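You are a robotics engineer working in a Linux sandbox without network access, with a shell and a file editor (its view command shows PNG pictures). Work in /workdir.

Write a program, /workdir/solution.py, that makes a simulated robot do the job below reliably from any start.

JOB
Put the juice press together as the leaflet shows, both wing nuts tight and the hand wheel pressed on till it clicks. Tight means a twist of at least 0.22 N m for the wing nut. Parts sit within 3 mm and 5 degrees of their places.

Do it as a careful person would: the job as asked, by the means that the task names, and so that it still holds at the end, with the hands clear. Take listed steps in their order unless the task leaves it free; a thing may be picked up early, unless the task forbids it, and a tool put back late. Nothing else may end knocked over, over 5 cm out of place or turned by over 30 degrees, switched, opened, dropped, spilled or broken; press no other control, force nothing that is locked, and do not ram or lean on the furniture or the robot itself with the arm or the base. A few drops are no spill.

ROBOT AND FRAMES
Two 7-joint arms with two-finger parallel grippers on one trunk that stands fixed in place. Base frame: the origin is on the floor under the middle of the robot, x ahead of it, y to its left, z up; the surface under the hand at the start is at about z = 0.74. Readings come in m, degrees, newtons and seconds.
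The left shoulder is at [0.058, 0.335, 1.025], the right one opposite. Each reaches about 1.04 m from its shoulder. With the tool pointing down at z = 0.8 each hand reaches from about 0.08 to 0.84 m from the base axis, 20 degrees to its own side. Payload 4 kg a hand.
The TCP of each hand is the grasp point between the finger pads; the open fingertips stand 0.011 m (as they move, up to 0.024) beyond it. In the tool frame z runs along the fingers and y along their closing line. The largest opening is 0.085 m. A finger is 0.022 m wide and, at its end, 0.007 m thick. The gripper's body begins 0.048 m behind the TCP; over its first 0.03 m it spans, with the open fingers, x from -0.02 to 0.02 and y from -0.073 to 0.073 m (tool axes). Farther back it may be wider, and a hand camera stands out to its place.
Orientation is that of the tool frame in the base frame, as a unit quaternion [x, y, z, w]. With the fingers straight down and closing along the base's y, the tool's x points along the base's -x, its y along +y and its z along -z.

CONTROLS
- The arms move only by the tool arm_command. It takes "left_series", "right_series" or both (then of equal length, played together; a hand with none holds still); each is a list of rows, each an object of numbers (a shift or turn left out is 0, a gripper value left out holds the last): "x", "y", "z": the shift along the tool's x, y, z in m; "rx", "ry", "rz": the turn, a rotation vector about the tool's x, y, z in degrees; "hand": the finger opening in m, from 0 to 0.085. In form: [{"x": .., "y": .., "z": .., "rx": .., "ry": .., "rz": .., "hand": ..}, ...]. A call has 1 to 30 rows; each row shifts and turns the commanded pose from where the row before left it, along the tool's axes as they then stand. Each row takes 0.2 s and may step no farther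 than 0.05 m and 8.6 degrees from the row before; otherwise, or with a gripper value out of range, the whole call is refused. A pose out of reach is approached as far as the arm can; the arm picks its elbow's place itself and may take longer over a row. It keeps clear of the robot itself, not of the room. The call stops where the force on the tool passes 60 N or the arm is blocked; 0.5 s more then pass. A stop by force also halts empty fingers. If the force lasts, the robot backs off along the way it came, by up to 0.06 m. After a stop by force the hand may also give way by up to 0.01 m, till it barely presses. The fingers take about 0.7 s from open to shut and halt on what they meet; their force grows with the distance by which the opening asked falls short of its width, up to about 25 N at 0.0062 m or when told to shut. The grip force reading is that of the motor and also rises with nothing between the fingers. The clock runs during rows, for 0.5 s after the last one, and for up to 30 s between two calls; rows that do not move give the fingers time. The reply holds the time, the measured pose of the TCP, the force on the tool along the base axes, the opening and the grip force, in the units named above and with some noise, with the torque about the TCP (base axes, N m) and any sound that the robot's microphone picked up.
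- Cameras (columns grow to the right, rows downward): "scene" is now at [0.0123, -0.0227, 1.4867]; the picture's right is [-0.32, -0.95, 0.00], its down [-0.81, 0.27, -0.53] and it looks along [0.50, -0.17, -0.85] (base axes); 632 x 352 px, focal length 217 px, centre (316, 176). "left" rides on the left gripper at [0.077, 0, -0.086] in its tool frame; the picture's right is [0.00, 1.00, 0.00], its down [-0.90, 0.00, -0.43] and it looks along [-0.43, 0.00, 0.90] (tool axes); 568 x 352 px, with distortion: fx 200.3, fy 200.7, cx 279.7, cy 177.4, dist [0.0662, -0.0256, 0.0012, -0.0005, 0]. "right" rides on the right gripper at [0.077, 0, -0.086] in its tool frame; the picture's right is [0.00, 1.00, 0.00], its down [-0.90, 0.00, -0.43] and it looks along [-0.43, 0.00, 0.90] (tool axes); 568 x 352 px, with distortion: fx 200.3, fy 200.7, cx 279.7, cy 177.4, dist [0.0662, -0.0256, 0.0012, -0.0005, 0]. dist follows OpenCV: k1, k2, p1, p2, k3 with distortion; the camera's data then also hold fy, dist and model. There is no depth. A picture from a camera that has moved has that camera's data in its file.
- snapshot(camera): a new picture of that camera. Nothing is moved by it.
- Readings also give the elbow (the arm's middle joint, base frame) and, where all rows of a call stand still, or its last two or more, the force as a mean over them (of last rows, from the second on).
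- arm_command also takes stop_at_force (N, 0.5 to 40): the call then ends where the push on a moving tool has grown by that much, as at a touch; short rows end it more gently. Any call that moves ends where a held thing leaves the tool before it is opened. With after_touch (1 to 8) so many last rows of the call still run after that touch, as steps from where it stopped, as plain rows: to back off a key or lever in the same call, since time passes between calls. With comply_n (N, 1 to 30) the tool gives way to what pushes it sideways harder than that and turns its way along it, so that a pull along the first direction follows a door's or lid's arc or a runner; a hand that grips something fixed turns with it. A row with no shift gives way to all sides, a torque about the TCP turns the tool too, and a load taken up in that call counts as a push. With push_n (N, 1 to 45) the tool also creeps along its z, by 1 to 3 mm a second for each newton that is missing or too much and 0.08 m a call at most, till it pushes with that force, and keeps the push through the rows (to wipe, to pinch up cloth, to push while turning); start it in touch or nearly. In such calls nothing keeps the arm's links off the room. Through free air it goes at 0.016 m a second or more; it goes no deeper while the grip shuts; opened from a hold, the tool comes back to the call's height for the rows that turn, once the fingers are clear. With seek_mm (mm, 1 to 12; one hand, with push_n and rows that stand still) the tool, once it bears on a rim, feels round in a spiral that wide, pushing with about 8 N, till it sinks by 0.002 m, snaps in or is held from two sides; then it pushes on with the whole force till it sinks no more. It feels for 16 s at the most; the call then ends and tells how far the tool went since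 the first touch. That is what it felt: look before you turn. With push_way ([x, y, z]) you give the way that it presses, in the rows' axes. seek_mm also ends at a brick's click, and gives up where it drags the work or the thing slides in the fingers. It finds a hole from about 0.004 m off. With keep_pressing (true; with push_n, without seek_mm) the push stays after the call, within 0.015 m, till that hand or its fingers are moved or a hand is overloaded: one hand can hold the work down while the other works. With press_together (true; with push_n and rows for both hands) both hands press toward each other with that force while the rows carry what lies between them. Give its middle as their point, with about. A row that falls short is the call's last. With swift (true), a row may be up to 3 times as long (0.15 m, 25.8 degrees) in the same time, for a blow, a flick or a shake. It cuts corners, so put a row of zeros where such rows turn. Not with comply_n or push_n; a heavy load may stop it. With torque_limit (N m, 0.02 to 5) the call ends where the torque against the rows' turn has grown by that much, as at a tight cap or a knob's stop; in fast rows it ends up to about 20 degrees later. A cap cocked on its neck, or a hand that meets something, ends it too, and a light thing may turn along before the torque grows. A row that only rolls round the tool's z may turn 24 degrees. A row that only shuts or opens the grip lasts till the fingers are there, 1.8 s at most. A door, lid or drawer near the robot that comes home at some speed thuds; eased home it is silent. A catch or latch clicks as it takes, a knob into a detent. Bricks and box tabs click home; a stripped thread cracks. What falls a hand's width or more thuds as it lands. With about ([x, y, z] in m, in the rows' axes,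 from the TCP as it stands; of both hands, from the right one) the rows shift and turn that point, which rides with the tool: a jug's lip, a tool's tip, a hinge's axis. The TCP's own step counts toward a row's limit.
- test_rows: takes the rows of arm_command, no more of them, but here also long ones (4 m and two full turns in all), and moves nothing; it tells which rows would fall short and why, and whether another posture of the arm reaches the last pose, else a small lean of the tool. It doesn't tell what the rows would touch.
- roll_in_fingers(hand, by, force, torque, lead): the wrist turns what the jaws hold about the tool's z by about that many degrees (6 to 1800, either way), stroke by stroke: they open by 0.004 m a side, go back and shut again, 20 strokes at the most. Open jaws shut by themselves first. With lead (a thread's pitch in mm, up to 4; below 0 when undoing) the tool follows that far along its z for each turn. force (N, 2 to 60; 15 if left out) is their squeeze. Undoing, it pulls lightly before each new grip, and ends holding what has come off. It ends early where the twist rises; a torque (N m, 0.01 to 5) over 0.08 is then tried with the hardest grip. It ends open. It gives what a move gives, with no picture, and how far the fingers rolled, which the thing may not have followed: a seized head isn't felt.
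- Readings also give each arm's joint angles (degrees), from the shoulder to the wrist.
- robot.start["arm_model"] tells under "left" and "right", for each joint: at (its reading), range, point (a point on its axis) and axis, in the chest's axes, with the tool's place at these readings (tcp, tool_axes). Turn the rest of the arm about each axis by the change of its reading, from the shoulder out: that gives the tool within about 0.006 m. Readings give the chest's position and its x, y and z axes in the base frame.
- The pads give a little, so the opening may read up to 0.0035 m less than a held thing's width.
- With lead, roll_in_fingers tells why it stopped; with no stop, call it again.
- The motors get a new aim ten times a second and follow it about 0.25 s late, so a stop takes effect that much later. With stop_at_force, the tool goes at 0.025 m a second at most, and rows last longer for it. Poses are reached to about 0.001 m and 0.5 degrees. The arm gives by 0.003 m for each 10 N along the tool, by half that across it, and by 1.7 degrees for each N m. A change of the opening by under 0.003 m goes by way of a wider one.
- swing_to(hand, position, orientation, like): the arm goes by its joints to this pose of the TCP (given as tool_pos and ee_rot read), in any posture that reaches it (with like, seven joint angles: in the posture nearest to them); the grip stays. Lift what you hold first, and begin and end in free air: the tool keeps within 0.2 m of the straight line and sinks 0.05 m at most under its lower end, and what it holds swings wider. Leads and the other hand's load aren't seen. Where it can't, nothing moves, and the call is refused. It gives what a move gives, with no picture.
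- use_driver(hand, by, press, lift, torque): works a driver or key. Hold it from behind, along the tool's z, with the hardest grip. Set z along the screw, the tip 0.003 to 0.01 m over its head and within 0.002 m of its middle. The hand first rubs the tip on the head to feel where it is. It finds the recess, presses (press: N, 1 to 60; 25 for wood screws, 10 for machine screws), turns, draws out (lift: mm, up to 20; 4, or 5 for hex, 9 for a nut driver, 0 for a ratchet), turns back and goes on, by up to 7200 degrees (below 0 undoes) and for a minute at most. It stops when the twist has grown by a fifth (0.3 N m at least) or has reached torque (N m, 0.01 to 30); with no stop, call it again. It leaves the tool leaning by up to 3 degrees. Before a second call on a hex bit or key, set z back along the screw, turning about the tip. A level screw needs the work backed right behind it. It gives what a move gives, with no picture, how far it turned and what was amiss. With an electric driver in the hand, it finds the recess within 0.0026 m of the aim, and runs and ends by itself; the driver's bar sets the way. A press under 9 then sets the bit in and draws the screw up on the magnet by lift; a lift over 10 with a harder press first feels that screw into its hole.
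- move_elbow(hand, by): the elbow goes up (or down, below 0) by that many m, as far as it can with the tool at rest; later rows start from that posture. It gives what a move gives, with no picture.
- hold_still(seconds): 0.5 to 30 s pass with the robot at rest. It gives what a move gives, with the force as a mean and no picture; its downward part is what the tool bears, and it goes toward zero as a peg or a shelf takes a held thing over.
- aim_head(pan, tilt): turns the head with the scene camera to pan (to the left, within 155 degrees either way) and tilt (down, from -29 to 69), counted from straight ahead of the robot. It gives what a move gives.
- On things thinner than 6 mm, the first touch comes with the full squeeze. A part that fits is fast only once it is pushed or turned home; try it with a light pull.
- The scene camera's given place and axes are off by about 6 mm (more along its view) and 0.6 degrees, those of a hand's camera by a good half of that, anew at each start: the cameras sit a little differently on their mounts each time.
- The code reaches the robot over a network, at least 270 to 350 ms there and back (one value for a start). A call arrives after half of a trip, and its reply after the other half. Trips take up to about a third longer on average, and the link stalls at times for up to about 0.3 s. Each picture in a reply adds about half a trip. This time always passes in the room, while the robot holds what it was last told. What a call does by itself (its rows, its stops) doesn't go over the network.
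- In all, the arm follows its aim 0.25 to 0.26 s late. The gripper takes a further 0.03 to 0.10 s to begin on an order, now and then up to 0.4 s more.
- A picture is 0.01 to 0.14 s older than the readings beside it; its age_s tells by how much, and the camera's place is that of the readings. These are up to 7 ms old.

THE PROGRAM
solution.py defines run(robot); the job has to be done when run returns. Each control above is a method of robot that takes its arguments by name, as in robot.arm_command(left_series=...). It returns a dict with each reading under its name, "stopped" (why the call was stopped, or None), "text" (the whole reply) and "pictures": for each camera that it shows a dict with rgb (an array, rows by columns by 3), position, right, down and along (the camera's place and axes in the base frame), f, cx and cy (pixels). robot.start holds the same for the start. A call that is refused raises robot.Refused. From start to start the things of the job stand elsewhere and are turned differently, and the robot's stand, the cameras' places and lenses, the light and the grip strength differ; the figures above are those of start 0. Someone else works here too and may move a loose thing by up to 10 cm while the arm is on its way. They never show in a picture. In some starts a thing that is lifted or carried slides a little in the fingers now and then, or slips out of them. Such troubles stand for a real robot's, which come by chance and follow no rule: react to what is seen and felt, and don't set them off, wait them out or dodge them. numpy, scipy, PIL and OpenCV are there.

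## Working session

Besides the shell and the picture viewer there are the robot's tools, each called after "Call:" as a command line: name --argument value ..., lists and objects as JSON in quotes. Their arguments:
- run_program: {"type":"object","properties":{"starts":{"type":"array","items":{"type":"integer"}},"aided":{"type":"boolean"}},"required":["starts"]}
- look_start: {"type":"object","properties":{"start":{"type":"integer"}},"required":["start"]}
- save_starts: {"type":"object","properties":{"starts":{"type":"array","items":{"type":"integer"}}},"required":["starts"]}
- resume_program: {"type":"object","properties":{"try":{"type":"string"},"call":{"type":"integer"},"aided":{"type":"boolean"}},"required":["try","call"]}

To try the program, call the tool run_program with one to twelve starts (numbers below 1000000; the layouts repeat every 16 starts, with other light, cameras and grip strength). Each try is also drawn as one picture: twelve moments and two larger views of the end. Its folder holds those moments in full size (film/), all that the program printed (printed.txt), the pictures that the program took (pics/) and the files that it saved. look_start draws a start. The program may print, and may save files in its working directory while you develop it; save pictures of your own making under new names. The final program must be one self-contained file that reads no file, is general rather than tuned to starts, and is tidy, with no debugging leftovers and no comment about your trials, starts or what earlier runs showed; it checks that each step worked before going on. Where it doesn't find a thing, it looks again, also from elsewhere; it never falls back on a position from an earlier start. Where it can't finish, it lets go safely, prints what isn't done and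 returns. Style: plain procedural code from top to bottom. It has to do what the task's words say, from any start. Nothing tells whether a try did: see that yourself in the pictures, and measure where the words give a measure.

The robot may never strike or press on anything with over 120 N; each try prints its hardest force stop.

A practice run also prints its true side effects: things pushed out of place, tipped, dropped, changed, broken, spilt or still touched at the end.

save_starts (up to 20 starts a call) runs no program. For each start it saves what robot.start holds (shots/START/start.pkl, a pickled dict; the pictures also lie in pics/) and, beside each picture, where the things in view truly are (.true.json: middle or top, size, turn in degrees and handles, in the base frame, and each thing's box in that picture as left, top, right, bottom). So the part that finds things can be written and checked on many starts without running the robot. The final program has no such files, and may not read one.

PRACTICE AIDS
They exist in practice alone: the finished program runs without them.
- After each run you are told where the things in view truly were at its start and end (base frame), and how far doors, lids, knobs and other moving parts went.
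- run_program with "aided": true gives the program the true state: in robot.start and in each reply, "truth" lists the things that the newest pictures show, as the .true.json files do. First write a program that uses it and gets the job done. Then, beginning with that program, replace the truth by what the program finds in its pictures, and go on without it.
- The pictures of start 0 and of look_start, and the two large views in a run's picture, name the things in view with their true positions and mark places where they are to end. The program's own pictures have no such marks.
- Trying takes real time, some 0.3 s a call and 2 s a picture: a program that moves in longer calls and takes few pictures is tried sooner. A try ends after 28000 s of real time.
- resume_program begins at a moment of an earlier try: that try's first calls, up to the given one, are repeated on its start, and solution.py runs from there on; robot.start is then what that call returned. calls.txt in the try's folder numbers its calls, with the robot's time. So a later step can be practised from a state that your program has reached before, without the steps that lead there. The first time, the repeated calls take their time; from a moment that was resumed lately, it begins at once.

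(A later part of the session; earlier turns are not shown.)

Call:
run_program --starts '[0,2,11,13]' --aided true

```text
start 0: the program ran to its end; ended at 549 s after 253 calls; force stops 0; side effects: none; picture: runs/017_start0/film.png
truly, at the start (base frame, m): drain plate middle [0.311, 0.102, 0.755], turned 132.0 degrees; juice strainer middle [0.473, 0.278, 0.757], turned 44.0 degrees; oak stave middle [0.464, 0.09, 0.802], turned -62.0 degrees; oak stave middle [0.482, 0.055, 0.802], turned -62.0 degrees; oak stave middle [0.501, 0.019, 0.802], turned -62.0 degrees; oak stave middle [0.52, -0.016, 0.802], turned -62.0 degrees; oak stave middle [0.539, -0.051, 0.802], turned -62.0 degrees; oak stave middle [0.558, -0.087, 0.802], turned -62.0 degrees; oak stave middle [0.525, 0.123, 0.802], turned -62.0 degrees; oak stave middle [0.544, 0.088, 0.802], turned -62.0 degrees; oak stave middle [0.563, 0.052, 0.802], turned -62.0 degrees; oak stave middle [0.582, 0.017, 0.802], turned -62.0 degrees; oak stave middle [0.601, -0.018, 0.802], turned -62.0 degrees; oak stave middle [0.619, -0.054, 0.802], turned -62.0 degrees; basket hoop middle [0.311, -0.398, 0.749], turned 9.0 degrees; press head middle [0.536, -0.463, 0.798], turned 61.0 degrees
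truly, at the end (base frame, m): drain plate middle [0.472, -0.261, 0.783], turned 79.0 degrees; juice strainer middle [0.465, -0.003, 0.757], turned 180.0 degrees; oak stave middle [0.498, -0.311, 0.818], turned -150.0 degrees; oak stave middle [0.482, 0.055, 0.802], turned -62.0 degrees; oak stave middle [0.501, 0.019, 0.802], turned -62.0 degrees; oak stave middle [0.52, -0.016, 0.802], turned -62.0 degrees; oak stave middle [0.598, -0.244, 0.745], turned -14.0 degrees; oak stave middle [0.562, -0.165, 0.745], turned -107.0 degrees; oak stave middle [0.396, -0.344, 0.745], turned -165.0 degrees; oak stave middle [0.544, 0.087, 0.802], turned -62.0 degrees; oak stave middle [0.563, 0.052, 0.802], turned -62.0 degrees; oak stave middle [0.582, 0.017, 0.802], turned -62.0 degrees; oak stave middle [0.6, -0.019, 0.802], turned -63.0 degrees; oak stave middle [0.622, -0.052, 0.802], turned -63.0 degrees; basket hoop middle [0.504, -0.249, 0.832], turned 47.0 degrees; press head middle [0.582, -0.484, 0.798], turned -173.0 degrees
TROUBLE the right hand did not get where it was to go
TROUBLE the right hand did not get where it was to go
TROUBLE the right hand did not get where it was to go
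TROUBLE the right hand did not get where it was to go

start 2: the program ran to its end; ended at 648 s after 303 calls; force stops 0; side effects: none; picture: runs/017_start2/film.png
truly, at the start (base frame, m): drain plate middle [0.288, 0.223, 0.755], turned 94.0 degrees; juice strainer middle [0.504, -0.023, 0.757], turned -111.0 degrees; oak stave middle [0.468, 0.274, 0.802], turned -95.0 degrees; oak stave middle [0.465, 0.234, 0.802], turned -95.0 degrees; oak stave middle [0.462, 0.194, 0.802], turned -95.0 degrees; oak stave middle [0.459, 0.154, 0.802], turned -95.0 degrees; oak stave middle [0.456, 0.114, 0.802], turned -95.0 degrees; oak stave middle [0.452, 0.074, 0.802], turned -95.0 degrees; oak stave middle [0.538, 0.268, 0.802], turned -95.0 degrees; oak stave middle [0.535, 0.228, 0.802], turned -95.0 degrees; oak stave middle [0.532, 0.188, 0.802], turned -95.0 degrees; oak stave middle [0.528, 0.148, 0.802], turned -95.0 degrees; oak stave middle [0.525, 0.109, 0.802], turned -95.0 degrees; oak stave middle [0.522, 0.069, 0.802], turned -95.0 degrees; basket hoop middle [0.324, -0.293, 0.749], turned -95.0 degrees; press head middle [0.501, -0.41, 0.798], turned -105.0 degrees
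truly, at the end (base frame, m): drain plate middle [0.469, -0.158, 0.783], turned 49.0 degrees; juice strainer middle [0.436, 0.032, 0.754], turned -24.0 degrees; oak stave middle [0.403, -0.005, 0.752], turned -98.0 degrees; oak stave middle [0.466, 0.234, 0.802], turned -94.0 degrees; oak stave middle [0.416, -0.191, 0.818], turned -60.0 degrees; oak stave middle [0.501, -0.213, 0.818], turned -150.0 degrees; oak stave middle [0.443, -0.182, 0.786], turned 175.0 degrees; oak stave middle [0.52, -0.19, 0.818], turned -120.0 degrees; oak stave middle [0.47, -0.225, 0.818], turned -180.0 degrees; oak stave middle [0.536, 0.228, 0.802], turned -94.0 degrees; oak stave middle [0.502, 0.13, 0.764], turned 73.0 degrees; oak stave middle [0.496, -0.012, 0.745], turned -121.0 degrees; oak stave middle [0.564, 0.155, 0.745], turned 173.0 degrees; oak stave middle [0.411, -0.16, 0.818], turned -90.0 degrees; basket hoop middle [0.473, -0.146, 0.842], turned -74.0 degrees; press head middle [0.519, -0.412, 0.798], turned -135.0 degrees
TROUBLE the right hand did not get where it was to go

start 11: the program ran to its end; ended at 81 s after 32 calls; force stops 0; side effects: none; picture: runs/017_start11/film.png
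truly, at the start (base frame, m): drain plate middle [0.398, -0.132, 0.755], turned -29.0 degrees; juice strainer middle [0.297, 0.002, 0.757], turned -63.0 degrees; oak stave middle [0.474, 0.198, 0.802], turned -92.0 degrees; oak stave middle [0.473, 0.158, 0.802], turned -92.0 degrees; oak stave middle [0.471, 0.118, 0.802], turned -92.0 degrees; oak stave middle [0.47, 0.078, 0.802], turned -92.0 degrees; oak stave middle [0.469, 0.038, 0.802], turned -92.0 degrees; oak stave middle [0.468, -0.002, 0.802], turned -92.0 degrees; oak stave middle [0.544, 0.197, 0.802], turned -92.0 degrees; oak stave middle [0.542, 0.157, 0.802], turned -92.0 degrees; oak stave middle [0.541, 0.117, 0.802], turned -92.0 degrees; oak stave middle [0.54, 0.077, 0.802], turned -92.0 degrees; oak stave middle [0.539, 0.037, 0.802], turned -92.0 degrees; oak stave middle [0.538, -0.003, 0.802], turned -92.0 degrees; basket hoop middle [0.326, -0.43, 0.749], turned 104.0 degrees; press head middle [0.593, -0.425, 0.798], turned 97.0 degrees
truly, at the end (base frame, m): drain plate middle [0.472, -0.212, 0.783], turned -45.0 degrees; juice strainer middle [0.386, 0.033, 0.757], turned -61.0 degrees; oak stave middle [0.474, 0.198, 0.802], turned -92.0 degrees; oak stave middle [0.473, 0.158, 0.802], turned -92.0 degrees; oak stave middle [0.471, 0.118, 0.802], turned -92.0 degrees; oak stave middle [0.47, 0.078, 0.802], turned -92.0 degrees; oak stave middle [0.469, 0.038, 0.802], turned -92.0 degrees; oak stave middle [0.468, -0.002, 0.802], turned -92.0 degrees; oak stave middle [0.544, 0.197, 0.802], turned -92.0 degrees; oak stave middle [0.542, 0.157, 0.802], turned -92.0 degrees; oak stave middle [0.541, 0.117, 0.802], turned -92.0 degrees; oak stave middle [0.54, 0.077, 0.802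], turned -92.0 degrees; oak stave middle [0.539, 0.037, 0.802], turned -92.0 degrees; oak stave middle [0.538, -0.003, 0.802], turned -92.0 degrees; basket hoop middle [0.326, -0.43, 0.749], turned 104.0 degrees; press head middle [0.593, -0.425, 0.798], turned 97.0 degrees
^^^^^^^^^^^^^^^^^^^^^^^^^^^^^^^^
  File "solution.py", line 1122, in drop
    ps.append(view(h,np.r_[p[:2],TABLE+0.02],roll,lean,1.0)); T.append(now.robot.last_truth)
              ~~~~^^^^^^^^^^^^^^^^^^^^^^^^^^^^^^^^^^^^^^^^^
  File "solution.py", line 747, in view
    go(hand, within[0], OPEN)
    ~~^^^^^^^^^^^^^^^^^^^^^^^
  File "solution.py", line 734, in go
    raise Trouble(f'the {hand} hand did not get where it was to go')
<run_path>.Trouble: the right hand did not get where it was to go

start 13: the program ran to its end; ended at 650 s after 301 calls; force stops 0; side effects: none; picture: runs/017_start13/film.png
truly, at the start (base frame, m): drain plate middle [0.436, 0.092, 0.755], turned -106.0 degrees; juice strainer middle [0.371, -0.078, 0.757], turned -150.0 degrees; oak stave middle [0.555, 0.145, 0.802], turned -90.0 degrees; oak stave middle [0.555, 0.105, 0.802], turned -90.0 degrees; oak stave middle [0.555, 0.065, 0.802], turned -90.0 degrees; oak stave middle [0.555, 0.025, 0.802], turned -90.0 degrees; oak stave middle [0.555, -0.015, 0.802], turned -90.0 degrees; oak stave middle [0.555, -0.055, 0.802], turned -90.0 degrees; oak stave middle [0.625, 0.145, 0.802], turned -90.0 degrees; oak stave middle [0.625, 0.105, 0.802], turned -90.0 degrees; oak stave middle [0.625, 0.065, 0.802], turned -90.0 degrees; oak stave middle [0.625, 0.025, 0.802], turned -90.0 degrees; oak stave middle [0.625, -0.015, 0.802], turned -90.0 degrees; oak stave middle [0.625, -0.055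, 0.802], turned -90.0 degrees; basket hoop middle [0.525, -0.491, 0.749], turned 148.0 degrees; press head middle [0.713, -0.675, 0.798], turned 97.0 degrees
truly, at the end (base frame, m): drain plate middle [0.438, 0.092, 0.755], turned -101.0 degrees; juice strainer middle [0.474, 0.021, 0.754], turned 169.0 degrees; oak stave middle [0.554, 0.145, 0.802], turned -90.0 degrees; oak stave middle [0.539, -0.313, 0.818], turned 150.0 degrees; oak stave middle [0.805, -0.136, 0.745], turned 158.0 degrees; oak stave middle [0.582, -0.073, 0.757], turned 157.0 degrees; oak stave middle [0.517, -0.291, 0.818], turned -60.0 degrees; oak stave middle [0.555, -0.055, 0.802], turned -90.0 degrees; oak stave middle [0.624, 0.145, 0.802], turned -90.0 degrees; oak stave middle [0.624, 0.105, 0.802], turned -90.0 degrees; oak stave middle [0.624, 0.065, 0.802], turned -90.0 degrees; oak stave middle [0.512, -0.055, 0.745], turned -164.0 degrees; oak stave middle [0.632, -0.26, 0.818], turned -90.0 degrees; oak stave middle [0.57, -0.198, 0.818], turned 1.0 degrees; basket hoop middle [0.515, -0.494, 0.749], turned 150.0 degrees; press head middle [0.65, -0.453, 0.798], turned 161.0 degrees
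```

```bash
cd /workdir && wc -l src/*.py && cat src/10_head.py src/15_shapes.py src/20_pictures.py
```

```text
  176 src/10_head.py
   81 src/15_shapes.py
   59 src/20_pictures.py
  217 src/30_find.py
  174 src/40_plan.py
  118 src/50_look.py
  199 src/60_work.py
 1024 total
"""Put the juice press together: drain plate, strainer, staves, hoop, head, wing nuts, hand wheel.

Lengths are in m and angles in degrees. A hand pose is (x, y, z, yaw, lean): the closing line of the
fingers stays level, and the tool leans about it.
"""
from itertools import product
from types import SimpleNamespace as Record

import cv2
import numpy as np
from scipy.ndimage import map_coordinates
from scipy.optimize import least_squares, linear_sum_assignment
from scipy.spatial.transform import Rotation

HANDS = ('right', 'left')
SHOULDER = {'left': np.array([0.058, 0.335, 1.025]), 'right': np.array([0.058, -0.335, 1.025])}
PARK = {'left': np.array([0.30, 0.50, 1.12, 210, 0]), 'right': np.array([0.30, -0.55, 1.12, 150, 0])}
UPPER_ARM, FOREARM, WRIST = 0.4208, 0.3143, 0.309
CAMERA_PLACE = np.array([0.077, 0, -0.086])
ROW = ('x', 'y', 'z', 'rx', 'ry', 'rz')
OPEN = 0.085
TABLE = 0.74
UP = np.array([0.0, 0.0, 1.0])

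now = Record()


class Trouble(Exception):
    """A step cannot be finished."""


class Lost(Trouble):
    """The part has left the fingers."""


# ---------------------------------------------------------------- geometry

def wrap(angle, period=360):
    return (angle + period / 2) % period - period / 2


def direction(angle):
    return np.stack([np.cos(np.radians(angle)), np.sin(np.radians(angle))], -1)


def bearing(vector):
    return np.degrees(np.arctan2(vector[..., 1], vector[..., 0]))


def placed(points, place):
    """Points of a thing's own frame, for the thing standing at (x, y, yaw)."""
    points = np.array(points, float)
    c, s = direction(place[2])
    points[..., :2] = points[..., :2] @ [[c, s], [-s, c]] + place[:2]
    return points


def axes(pose):
    """The tool's axes, as columns."""
    pose = np.asarray(pose, float)
    (c, s), (cl, sl) = np.moveaxis(direction(pose[..., 3]), -1, 0), np.moveaxis(direction(pose[..., 4]), -1, 0)
    return np.stack([np.stack(row, -1) for row in ((-c * cl, -s, c * sl), (-s * cl, c, s * sl), (-sl, 0 * c, -cl))], -2)


def shoulder_to_wrist(hand, pose):
    return pose[..., :3] - WRIST * axes(pose)[..., 2] - SHOULDER[hand]


def unwound(hand, pose):
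    """The same pose, with the yaw counted so that it lies within the wrist's range of roll."""
    pose = np.array(pose, float)
    natural = bearing(shoulder_to_wrist(hand, pose)) + 180
    pose[..., 3] = natural + wrap(pose[..., 3] - natural)
    return pose


def posture(hand, poses):
    """Joint angles with the elbow up, and how much reach the arm has to spare there."""
    poses = np.atleast_2d(poses)
    wrist = shoulder_to_wrist(hand, poses)
    span = np.linalg.norm(wrist, axis=1)
    j4 = np.arccos(np.clip((span ** 2 - UPPER_ARM ** 2 - FOREARM ** 2) / (2 * UPPER_ARM * FOREARM), -1, 1))
    j2 = np.arccos(wrist[:, 2] / span) - np.arctan2(FOREARM * np.sin(j4), UPPER_ARM + FOREARM * np.cos(j4))
    j1, j2, j4 = bearing(wrist), np.degrees(j2), np.degrees(j4)
    forearm = Rotation.from_euler('ZY', np.c_[j1, j2 + j4], degrees=True)
    j5, j6, j7 = (forearm.inv() * Rotation.from_matrix(axes(poses))).as_euler('ZYZ', degrees=True).T
    j7 = wrap(j7 + 180)
    side = 1 if hand == 'right' else -1
    joints = np.c_[side * j1, j2, 0 * j1, j4, -side * j5, j6, -side * j7]
    angles_spare = np.min([142 - j4, 115 - j6, j6 - 8, 160 - abs(j7), 162 - abs(poses[:, 3] - j1 - 180)], axis=0)
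    return joints, np.minimum(UPPER_ARM + FOREARM - 0.008 - span, 0.003 * angles_spare)


def spare_reach(hand, poses):
    return posture(hand, poses)[1]


# ---------------------------------------------------------------- moving the arms

def measured(hand):
    position = np.add(now.reply[hand + '_tool_pos'], [*now.mount[hand][6:], 0])
    return position, Rotation.from_quat(now.reply[hand + '_ee_rot']).as_matrix()


def pose_of(hand):
    position, frame = measured(hand)
    return unwound(hand, np.r_[position, bearing(frame[:, 1]) - 90, np.degrees(np.arctan2(-frame[2, 0], -frame[2, 2]))])


def width(hand):
    return now.reply[hand + '_gripper_width']


def play(hand, rows, **options):
    """Send rows to one arm; tells why it stopped early, if it did. Rows count from the commanded pose, which no
    reading gives: it is reckoned from the rows and drawn towards the measured pose."""
    rows = [{key: float(value) for key, value in row.items()} for row in rows]
    now.reply = now.robot.arm_command(**{hand + '_series': rows}, **options)
    position, frame = now.aim[hand]
    for row in rows:
        step = [row.get(key, 0) for key in ROW]
        position, frame = position + frame @ step[:3], frame @ Rotation.from_rotvec(step[3:], degrees=True).as_matrix()
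    reached, reached_frame = measured(hand)
    lag, twist = reached - position, Rotation.from_matrix(frame.T @ reached_frame).as_rotvec()
    if now.reply['stopped'] or 'push_n' in options or np.linalg.norm(lag) > 0.01:
        now.aim[hand], now.doubt[hand] = (reached, reached_frame), 0.8
    elif any(key in ROW for row in rows for key in row):
        doubt = now.doubt[hand]
        now.aim[hand] = position + doubt * lag, frame @ Rotation.from_rotvec(doubt * twist).as_matrix()
        now.doubt[hand] = max(doubt / (1 + doubt), 0.2)
    return now.reply['stopped']


def set_fingers(hand, opening):
    play(hand, [{'hand': opening}])


def shift(hand, step, **options):
    """Move straight by a step given in base axes."""
    count = int(np.linalg.norm(step) / 0.045) + 1
    return play(hand, [dict(zip(ROW, now.aim[hand][1].T @ step / count))] * count, **options)


def follow(hand, path, opening=None, **options):
    """Move through the poses of a path, a row each; tells whether the hand got to its end.
    The fingers open wider only once they are up."""
    path = np.array(path)
    position, frame = now.aim[hand]
    rows = []
    for pose, next_frame in zip(path, axes(path)):
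        step = np.r_[frame.T @ (pose[:3] - position), Rotation.from_matrix(frame.T @ next_frame).as_rotvec(degrees=True)]
        parts = int(max(np.linalg.norm(step[:3]) / 0.0495, np.linalg.norm(step[3:]) / 8.5)) + 1
        rows += [dict(zip(ROW, step / parts)) for _ in range(parts)]
        position, frame = pose[:3], next_frame
    if opening is not None:
        summit = np.argmax(path[:, 2] > path[:, 2].max() - 0.005)
        rows[summit if opening > width(hand) else 0]['hand'] = opening
    for first in range(0, len(rows), 30):
        if play(hand, rows[first:first + 30], **options):
            return False
    return np.linalg.norm(measured(hand)[0] - position) < 0.02


def line(start, goal, step=0.035):
    """Poses from after the start to the goal, near enough to each other to be rows."""
    change = goal - start
    count = int(max(np.linalg.norm(change[:3]) / step, np.linalg.norm(change[3:]) / 7.5)) + 1
    return start + change * np.arange(1, count + 1)[:, None] / count


def swing(hand, pose):
    """Go by the joints into the elbow-up posture at this pose."""
    now.reply = now.robot.swing_to(hand=hand, position=pose[:3].tolist(), like=posture(hand, pose)[0][0].tolist(),
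                                   orientation=Rotation.from_matrix(axes(pose)).as_quat().tolist())
    now.aim[hand], now.doubt[hand] = measured(hand), 0.5


# ---------------------------------------------------------------- the things
# A thing's place is (x, y, yaw, height of its underside). It is made of upright solids, each a
# rounded box: (x, y, half length, half width, radius, foot, top). A radius below 0 makes a hole.
# The "patch" solids show the thing's colour at its "level"; they and the "marks" have outlines that
# can be fitted; "others" hide these; the "bulk" is what stands in the hand's way. Turned by its
# "period" a thing looks the same; 0 means round.

def disc(radius, foot, top, x=0.0, y=0.0):
    return x, y, 0, 0, radius, foot, top


def box(half_x, half_y, foot, top, x=0.0, y=0.0):
    return x, y, half_x, half_y, 0, foot, top


def shape_of(colour, level, patch, marks=(), others=(), bulk=None, period=0, tint=None):
    return Record(colour=colour, level=level, patch=patch, seen=[*patch, *marks], others=list(others), period=period,
                  bulk=bulk or [solid for solid in (*patch, *marks, *others) if solid[4] >= 0], tint=tint or colour)


POST, SOCKET, POCKET, RIM = 0.112, 0.1067, 0.062, 0.092
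SLOTS = [(0.04 * column - 0.1, 0.07 * row - 0.035) for row in range(2) for column in range(6)]
BOARD = box(0.1243, 0.0546, 0, 0.0106)
SLOT_WALLS = [box(0.116, 0.009, 0.012, 0.026, 0, y) for y in (-0.035, 0.035)]
FEET = [box(0.0217, 0.1343, 0, 0.011), box(0.036, 0.0193, 0, 0.016, -0.086), disc(0.017, 0.012, 0.0378, -SOCKET)]
POSTS = [box(0.015, 0.005, 0.012, 0.024, -0.135)] + [
    solid for y in (-POST, POST) for solid in (disc(0.012, 0.012, 0.034, 0, y), disc(0.008, 0.034, 0.196, 0, y))]
SHAPES = {
    'base': shape_of('red', 0.03, [disc(RIM, 0.0205, 0.0387), *FEET], others=[disc(0.072, 0.02, 0.042), *POSTS], period=360,
                     bulk=[disc(RIM, 0.0205, 0.028), *FEET, *POSTS,
                           *(disc(0.02, 0.0205, 0.041, *0.072 * direction(angle)) for angle in range(0, 360, 15))]),
    'rack': shape_of('yellow', 0.010, [BOARD], others=SLOT_WALLS, period=180),
    'full rack': shape_of('yellow', 0.010, [BOARD], [box(0.0114, 0.0045, 0.012, 0.1086, x, y) for x, y in SLOTS],
                          SLOT_WALLS, period=180),
    'leaflet': shape_of('white', 0.008, [box(0.012, 0.21, 0, 0.04, 0.012)], period=360, others=[
        box(0.075 - 0.0125 * k, 0.22, 0, 0.043 * (k + 1), 0.085 + 0.0125 * k) for k in range(6)]),
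    'drain plate': shape_of('cream', 0.004, [disc(0.0503, 0, 0.0044)], others=[disc(0.011, 0.004, 0.030)]),
    'strainer': shape_of('dark', 0.027, [disc(0.0068, 0.0194, 0.0307)],
                         bulk=[disc(0.015, 0, 0.017), disc(0.007, 0.017, 0.034)]),
    'stave': shape_of('yellow', 0.09, [box(0.012, 0.005, 0, 0.1)], period=180),
    'hoop': shape_of('dark', 0.012, [disc(0.0735, -0.001, 0.0157), disc(-0.0516, -0.001, 0.0135)]),
    'press head': shape_of('yellow', 0.010, [disc(0.049, 0, 0.0124)], period=180, tint='any', marks=[
        box(0.1275, 0.0127, 0.0685, 0.086), disc(-0.0047, 0.086, 0.086, POST), disc(-0.0047, 0.086, 0.086, -POST)],
        others=[disc(0.012, 0.012, 0.116)]),
    'wing nut': shape_of('brass', 0.010, [disc(0.0092, 0, 0.0103), disc(-0.0038, 0.0103, 0.0103)], period=180, marks=[
        box(0.0036, 0.002, 0.0074, 0.0186, x) for x in (-0.0156, 0.0156)], others=[box(0.013, 0.002, 0.004, 0.013)],
        bulk=[disc(0.0092, 0, 0.0103), box(0.021, 0.002, 0.004, 0.019)]),
    'hand wheel': shape_of('dark', 0.020, [disc(0.0243, 0.0136, 0.0243)], period=60, marks=[disc(0.015, 0, 0.014)] + [
        disc(0.0105, 0.0136, 0.0243, *0.0155 * direction(angle)) for angle in range(0, 360, 60)],
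        bulk=[disc(0.027, 0, 0.026)]),
}
TINTS = {'red': [(1, -2, 1)], 'yellow': [(0, 1, -1)], 'brass': [(0, 1, -1)], 'dark': [(-0.6, -0.4, 0)], 'cream': [(0.6, 0.4, 0)],
         'any': [(0.3, 0.4, 0.3), (-0.3, -0.4, -0.3), (0, 1, -1)]}


def outline(solid):
    """Corners of a solid, counterclockwise; those of a hole clockwise."""
    x, y, half_x, half_y, radius = solid[:5]
    if radius:
        return abs(radius) * direction(np.sign(radius) * np.arange(0, 360, 7.5)) + [x, y]
    return np.array([[1, 1], [-1, 1], [-1, -1], [1, -1]]) * [half_x, half_y] + [x, y]


def in_room(points, place):
    return placed(points, place) + place[3] * UP


def pillars(things):
    """The solids of things as rows of (x, y, cos, sin, half length, half width, radius, top)."""
    rows = [(*placed(solid[:2], thing.place), *direction(thing.place[2]), *solid[2:5], solid[6] + thing.place[3])
            for thing in things for solid in SHAPES[thing.kind].bulk]
    return np.array(rows).reshape(-1, 8)


def beside(points, rows):
    """Level distance from each point to each pillar."""
    x, y = points[..., 0, None] - rows[:, 0], points[..., 1, None] - rows[:, 1]
    along, across = abs(x * rows[:, 2] + y * rows[:, 3]) - rows[:, 4], abs(y * rows[:, 2] - x * rows[:, 3]) - rows[:, 5]
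    return np.hypot(np.maximum(along, 0), np.maximum(across, 0)) + np.minimum(np.maximum(along, across), 0) - rows[:, 6]


# ---------------------------------------------------------------- pictures

def lens(picture, x, y):
    k1, k2, p1, p2, k3 = picture.distortion
    r2 = np.minimum(x * x + y * y, 3.2)
    gain = 1 + r2 * (k1 + r2 * (k2 + r2 * k3))
    return (picture.fx * (x * gain + 2 * p1 * x * y + p2 * (r2 + 2 * x * x)) + picture.cx,
            picture.fy * (y * gain + 2 * p2 * x * y + p1 * (r2 + 2 * y * y)) + picture.cy)


def camera_of(picture, mount=None):
    """Place and axes of the camera, corrected for its shift and turn on the mount and for the arm's offset."""
    mount = now.mount[picture.hand] if mount is None else mount
    return (picture.position + picture.frame @ mount[:3] + [*mount[6:], 0],
            picture.frame @ Rotation.from_rotvec(mount[3:6], degrees=True).as_matrix())


def project(picture, points, mount=None):
    """Pixels of points, and whether each lies in the picture, clear of the fingers."""
    position, frame = camera_of(picture, mount)
    x, y, depth = np.moveaxis((points - position) @ frame, -1, 0)
    x, y = x / np.maximum(depth, 0.01), y / np.maximum(depth, 0.01)
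    u, v = lens(picture, x, y)
    rows, columns = picture.rgb.shape[:2]
    hidden = (y > 0.52) | (y > 0.13) & (abs(x) > 3.65 * picture.opening) & (y > 0.5 * abs(x) - 0.16)
    return np.stack([u, v], -1), (depth > 0.01) & (u > 3) & (v > 3) & (u < columns - 4) & (v < rows - 4) & ~hidden


def ground(centre, reach, cell, z):
    """A level grid of points."""
    x, y = (np.arange(-r, r + cell / 2, cell) + c for c, r in zip(centre, np.broadcast_to(reach, 2)))
    return np.stack(np.meshgrid(x, y, [z], indexing='ij'), -1)[:, :, 0]


def from_above(picture, grid):
    """The picture's colours at the points of a grid, and where it shows them."""
    pixels, shown = project(picture, grid)
    return cv2.remap(picture.rgb, pixels.astype(np.float32), None, cv2.INTER_LINEAR), shown


def prepared(hand, data, opening):
    """A camera's picture with its colours scaled so that the grey table reads 1."""
    picture = Record(hand=hand, rgb=data['rgb'].astype(np.float32), position=np.array(data['position']),
                     frame=np.c_[data['right'], data['down'], data['along']], cx=data['cx'], cy=data['cy'],
                     fx=data['f'], fy=data.get('fy', data['f']), distortion=data.get('dist', np.zeros(5)),
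                     opening=opening, tinted={})
    colours, shown = from_above(picture, ground(picture.position, 0.9 * (picture.position[2] - TABLE), 0.004, TABLE))
    colours = colours[shown & (colours.max(-1) < 1.4 * colours.min(-1))]
    if len(colours) > 100:
        brightness = colours.mean(1)
        now.grey[hand] = np.median(colours[brightness > 0.6 * np.percentile(brightness, 90)], axis=0)
    picture.rgb /= now.grey[hand]
    return picture


def look(hand):
    return prepared(hand, now.robot.snapshot(camera=hand)['pictures'][hand], width(hand))
```

```bash
cd /workdir && cat src/30_find.py src/40_plan.py
```

```text
# ---------------------------------------------------------------- finding things

def mosaic(pictures, grid):
    """The median of the pictures on a level grid: what stands at that level comes out sharp."""
    layers, shown = map(np.array, zip(*(from_above(picture, grid) for picture in pictures)))
    layers[~shown] = np.inf
    layers.sort(axis=0)
    count = shown.sum(0)[None, ..., None]
    middle = sum(np.take_along_axis(layers, np.maximum(index, 0), 0)[0] for index in ((count - 1) // 2, count // 2)) / 2
    return np.where(count[0] > 0, middle, 1).astype(np.float32)


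def ramp(value, zero, one):
    return np.clip((value - zero) / (one - zero), 0, 1)


def likeness(rgb, colour):
    """How well pixels fit a colour's name, from 0 to 1."""
    red, green, blue = np.moveaxis(rgb, -1, 0)
    total = red + green + blue + 0.1
    grey = ramp((rgb.max(-1) - rgb.min(-1)) / total, 0.13, 0.07)
    if colour == 'red':
        return ramp((red - 2 * green + blue) / total, 0.06, 0.18)
    if colour == 'yellow':
        return ramp((green - blue) / total, 0.035, 0.09) * ramp((red - green) / total, 0, 0.025)
    if colour == 'brass':
        return likeness(rgb, 'yellow') * ramp(green - blue, 0.1, 0.5)
    if colour == 'dark':
        return ramp(total, 2.75, 1.75) * grey
    if colour == 'white':
        return ramp(total, 3.1, 3.55) * grey
    if colour == 'cream':
        return ramp(total + 4 * (red - blue), 3, 4.8) * grey
    return ramp(total, 1.9, 2.3) * grey


def find_table(pictures):
    """Corners of the table top."""
    grid = ground((0.6, 0), (0.55, 1.0), 0.005, TABLE)
    shown = np.any([project(picture, grid)[1] for picture in pictures], axis=0)
    grey = (shown & (likeness(mosaic(pictures, grid), 'grey') > 0.5)).astype(np.uint8)
    _, labels, stats, _ = cv2.connectedComponentsWithStats(cv2.morphologyEx(grey, cv2.MORPH_OPEN, np.ones((5, 5))))
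    top = grid[labels == 1 + stats[1:, cv2.CC_STAT_AREA].argmax()]
    return cv2.convexHull(top[:, :2].astype(np.float32))[:, 0]


def painted(outlines, corner, cell, size):
    """A mask of outlines on a grid that begins at this corner."""
    mask = np.zeros(size, np.uint8)
    for points in outlines:
        solid = cv2.contourArea(points.astype(np.float32), oriented=True) > 0
        cv2.fillPoly(mask, [((points - corner)[:, ::-1] / cell * 16).round().astype(np.int32)], int(solid), shift=4)
    return mask


def spots(kind, pictures, known, centre, reach, floor):
    """Places, off the known things, where the pictures have this kind of thing's patch of colour; the best first."""
    shape = SHAPES[kind]
    size = max(np.linalg.norm(outline(solid), axis=1).max() for solid in shape.patch)
    cell = float(np.clip(size / 16, 0.0015, 0.004))
    grid = ground(centre, np.add(reach, size), cell, floor + shape.level)
    image = likeness(mosaic(pictures, grid), shape.colour)
    taken = [placed(outline(solid), thing.place) for thing in known for solid in SHAPES[thing.kind].bulk
             if thing.place[3] + solid[5] < floor + 0.065 and thing.place[3] + solid[6] > floor]
    table = painted([now.table], grid[0, 0, :2], cell, image.shape)
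    free = table > painted(taken, grid[0, 0, :2], cell, image.shape)
    backdrop = np.maximum(image, 1 - cv2.erode(table, np.ones((3, 3))))
    band = int(np.clip(0.6 * size, 0.007, 0.02) / cell)
    half = int(size / cell) + band + 1
    boxy = any(solid[2] for solid in shape.patch)
    best, yaws = np.zeros((2, *image.shape))
    for yaw in range(0, shape.period, 4) if boxy else [0]:
        inside, unsure = (painted([placed(outline(solid), (0, 0, yaw)) for solid in solids], -half * cell, cell,
                                  (2 * half + 1,) * 2) for solids in (shape.patch, shape.others if boxy else []))
        near, far = (cv2.dilate(inside, cv2.getStructuringElement(cv2.MORPH_ELLIPSE, (2 * n + 1,) * 2)) for n in (1, band))
        around = far > near | unsure
        score = (cv2.filter2D(image, -1, inside / inside.sum()) - cv2.filter2D(backdrop, -1, around / around.sum())) * free
        yaws[score > best] = yaw
        best = np.maximum(best, score)
    peaks = (best == cv2.dilate(best, np.ones((half | 1,) * 2))) & (best > 0.08)
    return sorted(((score, np.r_[point[:2], yaw, floor]) for score, point, yaw in zip(best[peaks], grid[peaks], yaws[peaks])),
                  key=lambda spot: -spot[0])


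def resampled(loop, spacing):
    """Evenly spaced points round a closed line."""
    loop = np.vstack([loop, loop[:1]])
    way = np.r_[0, np.cumsum(np.linalg.norm(np.diff(loop, axis=0), axis=1))]
    stops = np.linspace(0, way[-1], max(int(way[-1] / spacing), 12), endpoint=False)
    return np.stack([np.interp(stops, way, column) for column in loop.T], 1)


def contour(solid, eye, spacing):
    """The line round a solid as an eye above sees it: the foot of its near side, the top of its far side."""
    corners = outline(solid)
    following = np.roll(corners, -1, 0)
    side, sight = following - corners, eye - corners
    z = np.where(side[:, 0] * sight[:, 1] < side[:, 1] * sight[:, 0], *solid[5:])
    return resampled(np.stack([np.c_[corners, z], np.c_[following, z]], 1).reshape(-1, 3), spacing)


def silhouette(picture, shape, place):
    """Points of a thing's outline against its background, with their pixels and outward normals."""
    eye = placed(camera_of(picture)[0][:2] - place[:2], (0, 0, -place[2]))
    spacing = 2 * np.linalg.norm(picture.position - [*place[:2], place[3]]) / picture.fx
    cover = np.zeros(picture.rgb.shape[:2], np.uint8)
    found = []
    for solid in shape.seen + shape.others:
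        points = contour(solid, eye, spacing)
        pixels, shown = project(picture, in_room(points, place))
        cv2.fillPoly(cover, [np.clip(pixels, -2000, 2000).round().astype(np.int32)], int(solid[4] >= 0))
        if solid in shape.seen:
            normal = (np.roll(pixels, -1, 0) - np.roll(pixels, 1, 0))[:, ::-1] * [-1, 1]
            found.append(np.c_[points, pixels, normal / (np.linalg.norm(normal, axis=1)[:, None] + 1e-9)][shown])
    found = np.vstack(found)
    outside = (found[:, 3:5] + 2.2 * found[:, 5:]).round().astype(int)
    found = found[cover[outside[:, 1], outside[:, 0]] == 0]
    return found[:, :3], found[:, 3:5], found[:, 5:]


def edges(picture, shape, place, reach):
    """For each point of the outline the strongest edge nearby: its pixel, contrast and distance."""
    points, pixels, normal = silhouette(picture, shape, place)
    steps = np.arange(-reach - 1.5, reach + 1.6, 0.5)
    probes = pixels[:, None] + steps[:, None] * normal[:, None]
    drops = []
    for tint in TINTS[shape.tint]:
        if tint not in picture.tinted:
            picture.tinted[tint] = cv2.GaussianBlur(picture.rgb @ np.float32(tint), None, 0.7)
        profile = map_coordinates(picture.tinted[tint], [probes[..., 1], probes[..., 0]], order=1, mode='nearest')
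        drops.append(profile[:, :-4] - profile[:, 4:])
    drop, steps = np.max(drops, axis=0), steps[2:-2]
    best = 1 + (drop * np.exp(-0.5 * (steps / reach) ** 2))[:, 1:-1].argmax(1)
    before, peak, after = (drop[np.arange(len(best)), best + k] for k in (-1, 0, 1))
    offset = steps[best] + 0.5 * np.clip(0.5 * (after - before) / np.maximum(2 * peak - before - after, 1e-6), -1, 1)
    return Record(picture=picture, points=points, pixels=pixels + offset[:, None] * normal, normal=normal,
                  weight=ramp(peak, 0.015, 0.08), contrast=peak, offset=offset)


def misfit(match, place, mount=None):
    return ((project(match.picture, in_room(match.points, place), mount)[0] - match.pixels) * match.normal).sum(1)


def agreement(pictures, shape, place, reach=2):
    """The share of the outline that lies on an edge of the pictures."""
    matches = [edges(picture, shape, place, reach) for picture in pictures]
    hits = np.concatenate([match.weight * ramp(abs(match.offset) / reach, 0.9, 0.3) for match in matches])
    return hits.sum() / (len(hits) + 3)


def fit(pictures, shape, place, reaches=(5, 3, 2), free=(0, 1, 2)):
    """Move a place until the thing's outline lies on the edges in the pictures."""
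    scale = np.eye(4)[[index for index in free if index != 2 or shape.period]] * [0.001, 0.001, 1, 0.001]
    for reach in reaches:
        matches = [edges(picture, shape, place, reach) for picture in pictures]

        def errors(change):
            return np.concatenate([match.weight * misfit(match, place + change @ scale) for match in matches]
                                  + [0.03 * change])

        place = place + least_squares(errors, np.zeros(len(scale)), loss='cauchy', f_scale=0.25 * reach,
                                      max_nfev=6).x @ scale
    return place


def showing(pictures, place, count=6):
    """The nearest of the pictures that show a place and its close surroundings."""
    points = in_room(0.02 * np.r_[np.eye(3), -np.eye(3)[:2]], place)
    return sorted((picture for picture in pictures if project(picture, points)[1].all()),
                  key=lambda picture: np.linalg.norm(picture.position - points[2]))[:count]


def matched(kind, pictures, place):
    """The place of a loose thing that stands about here, turned any way."""
    shape = SHAPES[kind]
    for reach in (5, 3):
        turns = [place + [0, 0, yaw, 0] for yaw in range(0, shape.period or 1, 4 if kind == 'press head' else 12)]
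        place = max(turns, key=lambda turned: agreement(pictures[:3], shape, turned, reach + 1))
        place = fit(pictures, shape, place, (reach, reach - 1))
    return place


def find(kind, pictures, known, centre=(0.58, -0.1), reach=(0.42, 0.8), floor=TABLE):
    """The place where both colour and outline fit this kind of thing best, and how well, from 0 to 1."""
    best = 0, None
    for colour_score, place in spots(kind, pictures, known, centre, reach, floor)[:8]:
        near = showing(pictures, place)
        if near and np.sqrt(colour_score) > best[0]:
            place = matched(kind, near, place)
            score = np.sqrt(colour_score) * agreement(near, SHAPES[kind], place)
            if score > best[0] and all(np.linalg.norm(thing.place[:2] - place[:2]) > 0.016 for thing in known):
                best = score, place
    return best


def calibrate(pictures, fixtures):
    """Fit the places of the fixed things and the mounts of both hand cameras to all the pictures at once."""
    units = np.array([0.001, 0.001, 0.001, 0.1, 0.1, 0.1, 0.001, 0.001])
    for reach in (8, 5, 3, 2, 2):
        matches = [(index, edges(picture, shape, thing.place, reach))
                   for index, (thing, shape) in enumerate(fixtures) for picture in pictures]

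        def unpacked(values):
            mounts = dict(zip(HANDS, values[:16].reshape(2, 8) * units))
            return mounts, [thing.place + np.r_[change * [0.001, 0.001, 0.1], 0]
                            for (thing, _), change in zip(fixtures, values[16:].reshape(-1, 3))]

        def errors(values):
            mounts, places = unpacked(values)
            return np.concatenate([match.weight * misfit(match, places[index], mounts[match.picture.hand])
                                   for index, match in matches] + [0.15 * values[:16]])

        start = np.concatenate([now.mount[hand] / units for hand in HANDS] + [np.zeros(3 * len(fixtures))])
        now.mount, places = unpacked(least_squares(errors, start, loss='cauchy', f_scale=0.2 * reach, max_nfev=6).x)
        for (thing, _), place in zip(fixtures, places):
            thing.place = place


# ---------------------------------------------------------------- planning

def grip_of(span, opening, pinch, deep, step=15, yaw=0, off=(0, 0)):
    """A way to hold a thing. The fingers, opened this far, close on a span at the pinch height, this far off the
    thing's middle, and reach deep below it. They close at the yaw to the thing's y, or whole steps further round."""
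    return Record(span=span, opening=opening, pinch=pinch, deep=deep, step=step, yaw=yaw, off=off)


GRIPS = {
    'drain plate': [grip_of(0.0216, 0.042, 0.019, 0.010)],
    'strainer': [grip_of(0.014, 0.032, 0.028, 0.006)],
    'stave': [grip_of(0.010, 0.022, 0.087, 0.012, 180), grip_of(0.024, 0.031, 0.091, 0.010, 180, yaw=90)],
    'hoop': [grip_of(0.022, 0.038, 0.009, 0.007, off=(0, y)) for y in (-0.0625, 0.0625)],
    'press head': [grip_of(0.026, 0.045, 0.078, 0.010, 180)],
    'wing nut': [grip_of(0.0185, 0.032, 0.006, 0.0045, 180)] + [
        grip_of(0.004, 0.016, 0.012, 0.007, 180, off=(x, 0)) for x in (-0.0235, 0.0235)],
    'hand wheel': [grip_of(0.0516, 0.066, 0.018, 0.009, 60)],
}
LEANS = (0, -8, 8, -16, 16, -24, 24, -32, 32)
TRUNK = np.array([0, 0, 1, 0, 0, 0, 0.15, 2.0])
CRUISE = 0.845


def fingertip(opening):
    """How far the fingertips stand beyond the TCP."""
    return np.sqrt(0.057 ** 2 - (opening / 2 - 0.005) ** 2) - 0.0325


def hand_balls(opening):
    """Balls (x, y, z, radius) in the tool's frame that cover the hand."""
    tip, half = fingertip(opening), opening / 2
    finger = [(x, half + 0.0035, tip - back, 0.0035) for x in (-0.0075, 0, 0.0075) for back in (0.0035, 0.018, 0.033)]
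    finger += [(0, half + 0.016, tip - 0.051, 0.014)] + [(0, 0.043 + 0.12 * opening, z, 0.02) for z in (-0.06, -0.08)]
    side = finger + [(-0.047, 0.008, -0.095, 0.017), (0.05, 0.02, -0.165, 0.036)]
    body = [(0, 0, z, 0.042) for z in np.arange(-0.09, -0.32, -0.036)] + [(0.082, 0, -0.097, 0.03), (-0.042, 0, -0.13, 0.022)]
    return np.vstack([side, np.multiply(side, [1, -1, 1, 1]), body])


def load_balls(kind, place, pose):
    """Points round the underside of a thing, in the frame of the tool that holds it."""
    points = np.vstack([np.insert(resampled(outline(solid), 0.012), 2, solid[5], 1) for solid in SHAPES[kind].bulk])
    return np.insert((in_room(points, place) - pose[:3]) @ axes(pose), 3, 0, 1)


def obstacles(without=None):
    return np.vstack([pillars([thing for thing in now.things if thing is not without]), TRUNK])


def spread(poses, balls, rows):
    """Level gap between each ball at each pose and each pillar, and the height of the balls' middles."""
    poses = np.atleast_2d(poses)
    middles = poses[:, None, :3] + np.einsum('nij,bj->nbi', axes(poses), balls[:, :3])
    return beside(middles, rows), middles[..., 2]


def clearance(poses, balls, rows):
    """The least room that the balls have at each pose. Fingertips and loads may be down on the table."""
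    level, height = spread(poses, balls, rows)
    over = height[..., None] - rows[:, 7]
    room = (np.hypot(np.maximum(level, 0), np.maximum(over, 0)) + np.minimum(np.maximum(level, over), 0)).min(-1)
    return (np.where(balls[:, 3] > 0.01, np.minimum(room, height - TABLE), room) - balls[:, 3]).min(-1)


def raised(poses, balls, rows, margin, floor=TABLE):
    """The poses, lifted where needed so that the balls keep a margin over the pillars and the floor."""
    level, height = spread(poses, balls, rows)
    tops = np.maximum(np.where(level < balls[:, 3, None] + margin, rows[:, 7], 0).max(-1), floor)
    lift = np.maximum((tops + balls[:, 3] + margin - height).max(-1), 0)
    return poses + np.outer(lift, [0, 0, 1, 0, 0]).reshape(np.shape(poses))


def route(hand, start, goal, balls, rows):
    """A path that rises, crosses over the obstacles and sinks, all within reach; None if there is none."""
    detours = [(0, 0)] + [size * direction(angle) for size in (0.06, 0.14) for angle in range(0, 360, 45)]
    least = min(0, spare_reach(hand, start)[0]) - 0.002
    for floor in (CRUISE, TABLE):
        for detour in detours:
            via = (start + goal) / 2 + [*detour, 0, 0, 0]
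            path = raised(np.vstack([start, line(start, via), line(via, goal)]), balls, rows, 0.018, floor)
            need = raised(path * [1, 1, 0, 1, 1], balls, rows, 0.018, floor)[:, 2]
            need = np.maximum(need, np.maximum(np.r_[need[1:], 0], np.r_[0, need[:-1]]))
            need = np.minimum(np.maximum.accumulate(need), np.maximum.accumulate(need[::-1])[::-1])
            path[:, 2] = np.maximum(path[:, 2], need)
            corners = np.vstack([start, path, goal])
            path = np.vstack([line(*pair, 0.045) for pair in zip(corners, corners[1:])])
            if spare_reach(hand, path).min() > least:
                return path
    return None


def holds(hand, place, grip, lean, step):
    """The poses in which a hand holds a thing at this place."""
    poses = np.zeros((360 // step, 5))
    poses[:, 3], poses[:, 4] = place[2] + grip.yaw + np.arange(0, 360, step), lean
    upright, sideways = direction(abs(lean))
    past_pinch = (grip.deep - 0.011 * sideways) / upright
    pinched = place[[0, 1, 3]] + grip.pinch * UP + axes(poses * [1, 1, 1, 1, 0]) @ [*grip.off, 0]
    poses[:, :3] = pinched - axes(poses)[..., 2] * (fingertip(grip.span) - past_pinch)
    return unwound(hand, poses)


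def awkwardness(hand, poses, grip, rows):
    """What each pose costs in room, reach and turn of the wrist; infinite where it can't be had."""
    spare = np.minimum(spare_reach(hand, poses), spare_reach(hand, poses + [0, 0, 0.05, 0, 0]))
    room = np.full(len(poses), -1.0)
    if spare.max() > 0:
        room[spare > 0] = clearance(poses[spare > 0], hand_balls(grip.opening), rows)
    roll = poses[:, 3] - bearing(shoulder_to_wrist(hand, poses)) - 180
    cost = 4 * ramp(room, 0.012, 0) ** 2 + 2 * ramp(spare, 0.04, 0) ** 2 + (roll / 180) ** 2 + (poses[:, 4] / 20) ** 2
    return np.where(room > 0.001, cost, np.inf)


def easiest(hand, place, grip, lean, step, rows):
    """The two easiest holds, with their costs."""
    poses = holds(hand, place, grip, lean, step)
    costs = awkwardness(hand, poses, grip, rows)
    return [(costs[index], poses[index]) for index in costs.argsort()[:2] if costs[index] < np.inf]


def direct(things, target):
    """The easiest way to take one of these like things straight to the target, or None.
    A nut that is to be screwed on has to be held by its boss, with the tool along its axis."""
    kind = things[0].kind
    screwed = kind == 'wing nut' and target[3] > TABLE
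    any_yaw = kind in ('wing nut', 'hand wheel')
    around = [obstacles(thing) for thing in things]
    ways = []
    for hand, grip, lean in product(HANDS, GRIPS[kind][:1 if screwed else None], (0,) if screwed else LEANS):
        puts = easiest(hand, target, grip, lean, 15 if any_yaw else grip.step, around[0])
        for thing, rows in zip(things, around) if puts else ():
            for (pick_cost, pick), (put_cost, put) in product(easiest(hand, thing.place, grip, lean, grip.step, rows), puts):
                ways.append(Record(cost=pick_cost + put_cost + grip.yaw / 90, thing=thing, hand=hand, grip=grip,
                                   pick=pick, put=put, target=target, rows=rows))
    for way in sorted(ways, key=lambda way: way.cost)[:40]:
        way.load = load_balls(kind, way.thing.place, way.pick)
        if route(way.hand, way.pick, way.put, np.vstack([hand_balls(way.grip.opening), way.load]), way.rows) is not None:
            return way
    return None


def slot_places():
    return [np.r_[placed(slot, now.rack.place), now.rack.place[2], TABLE + 0.012] for slot in SLOTS]


def resting_places(thing):
    """Free places where a thing can be set down on its way; the nearest first."""
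    if thing.kind == 'stave':
        places = [place for place in slot_places()
                  if all(np.linalg.norm(other.place[:2] - place[:2]) > 0.015 for other in now.things if other.kind == 'stave')]
    else:
        points = load_balls(thing.kind, np.r_[0, 0, thing.place[2], 0], np.zeros(5))
        rows = obstacles(thing)
        places = [np.r_[point[:2], thing.place[2], TABLE] for point in ground((0.5, -0.1), (0.2, 0.55), 0.05, TABLE).reshape(-1, 3)
                  if cv2.pointPolygonTest(now.table, tuple(point[:2]), True) > 0.09
                  and beside(point, rows).min() > 0.07 and clearance(np.r_[point, 0, 0], points, rows) > 0.03]
    return sorted(places, key=lambda place: np.linalg.norm(place[:2] - thing.place[:2]))


def plan(things, target):
    """The easiest next move towards the target: straight there, or else to a place from where it is easier."""
    best = direct(things, target)
    bar = best.cost - 1.5 if best else np.inf
    for thing in things if bar > 1.5 else ():
        for place in resting_places(thing)[:25]:
            first = direct([thing], place)
            if first and first.cost < bar:
                stand, thing.place = thing.place, place
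                onward = direct([thing], target)
                thing.place = stand
                if onward and onward.cost < bar:
                    best, bar = first, max(first.cost, onward.cost) - 0.5
    return best
```

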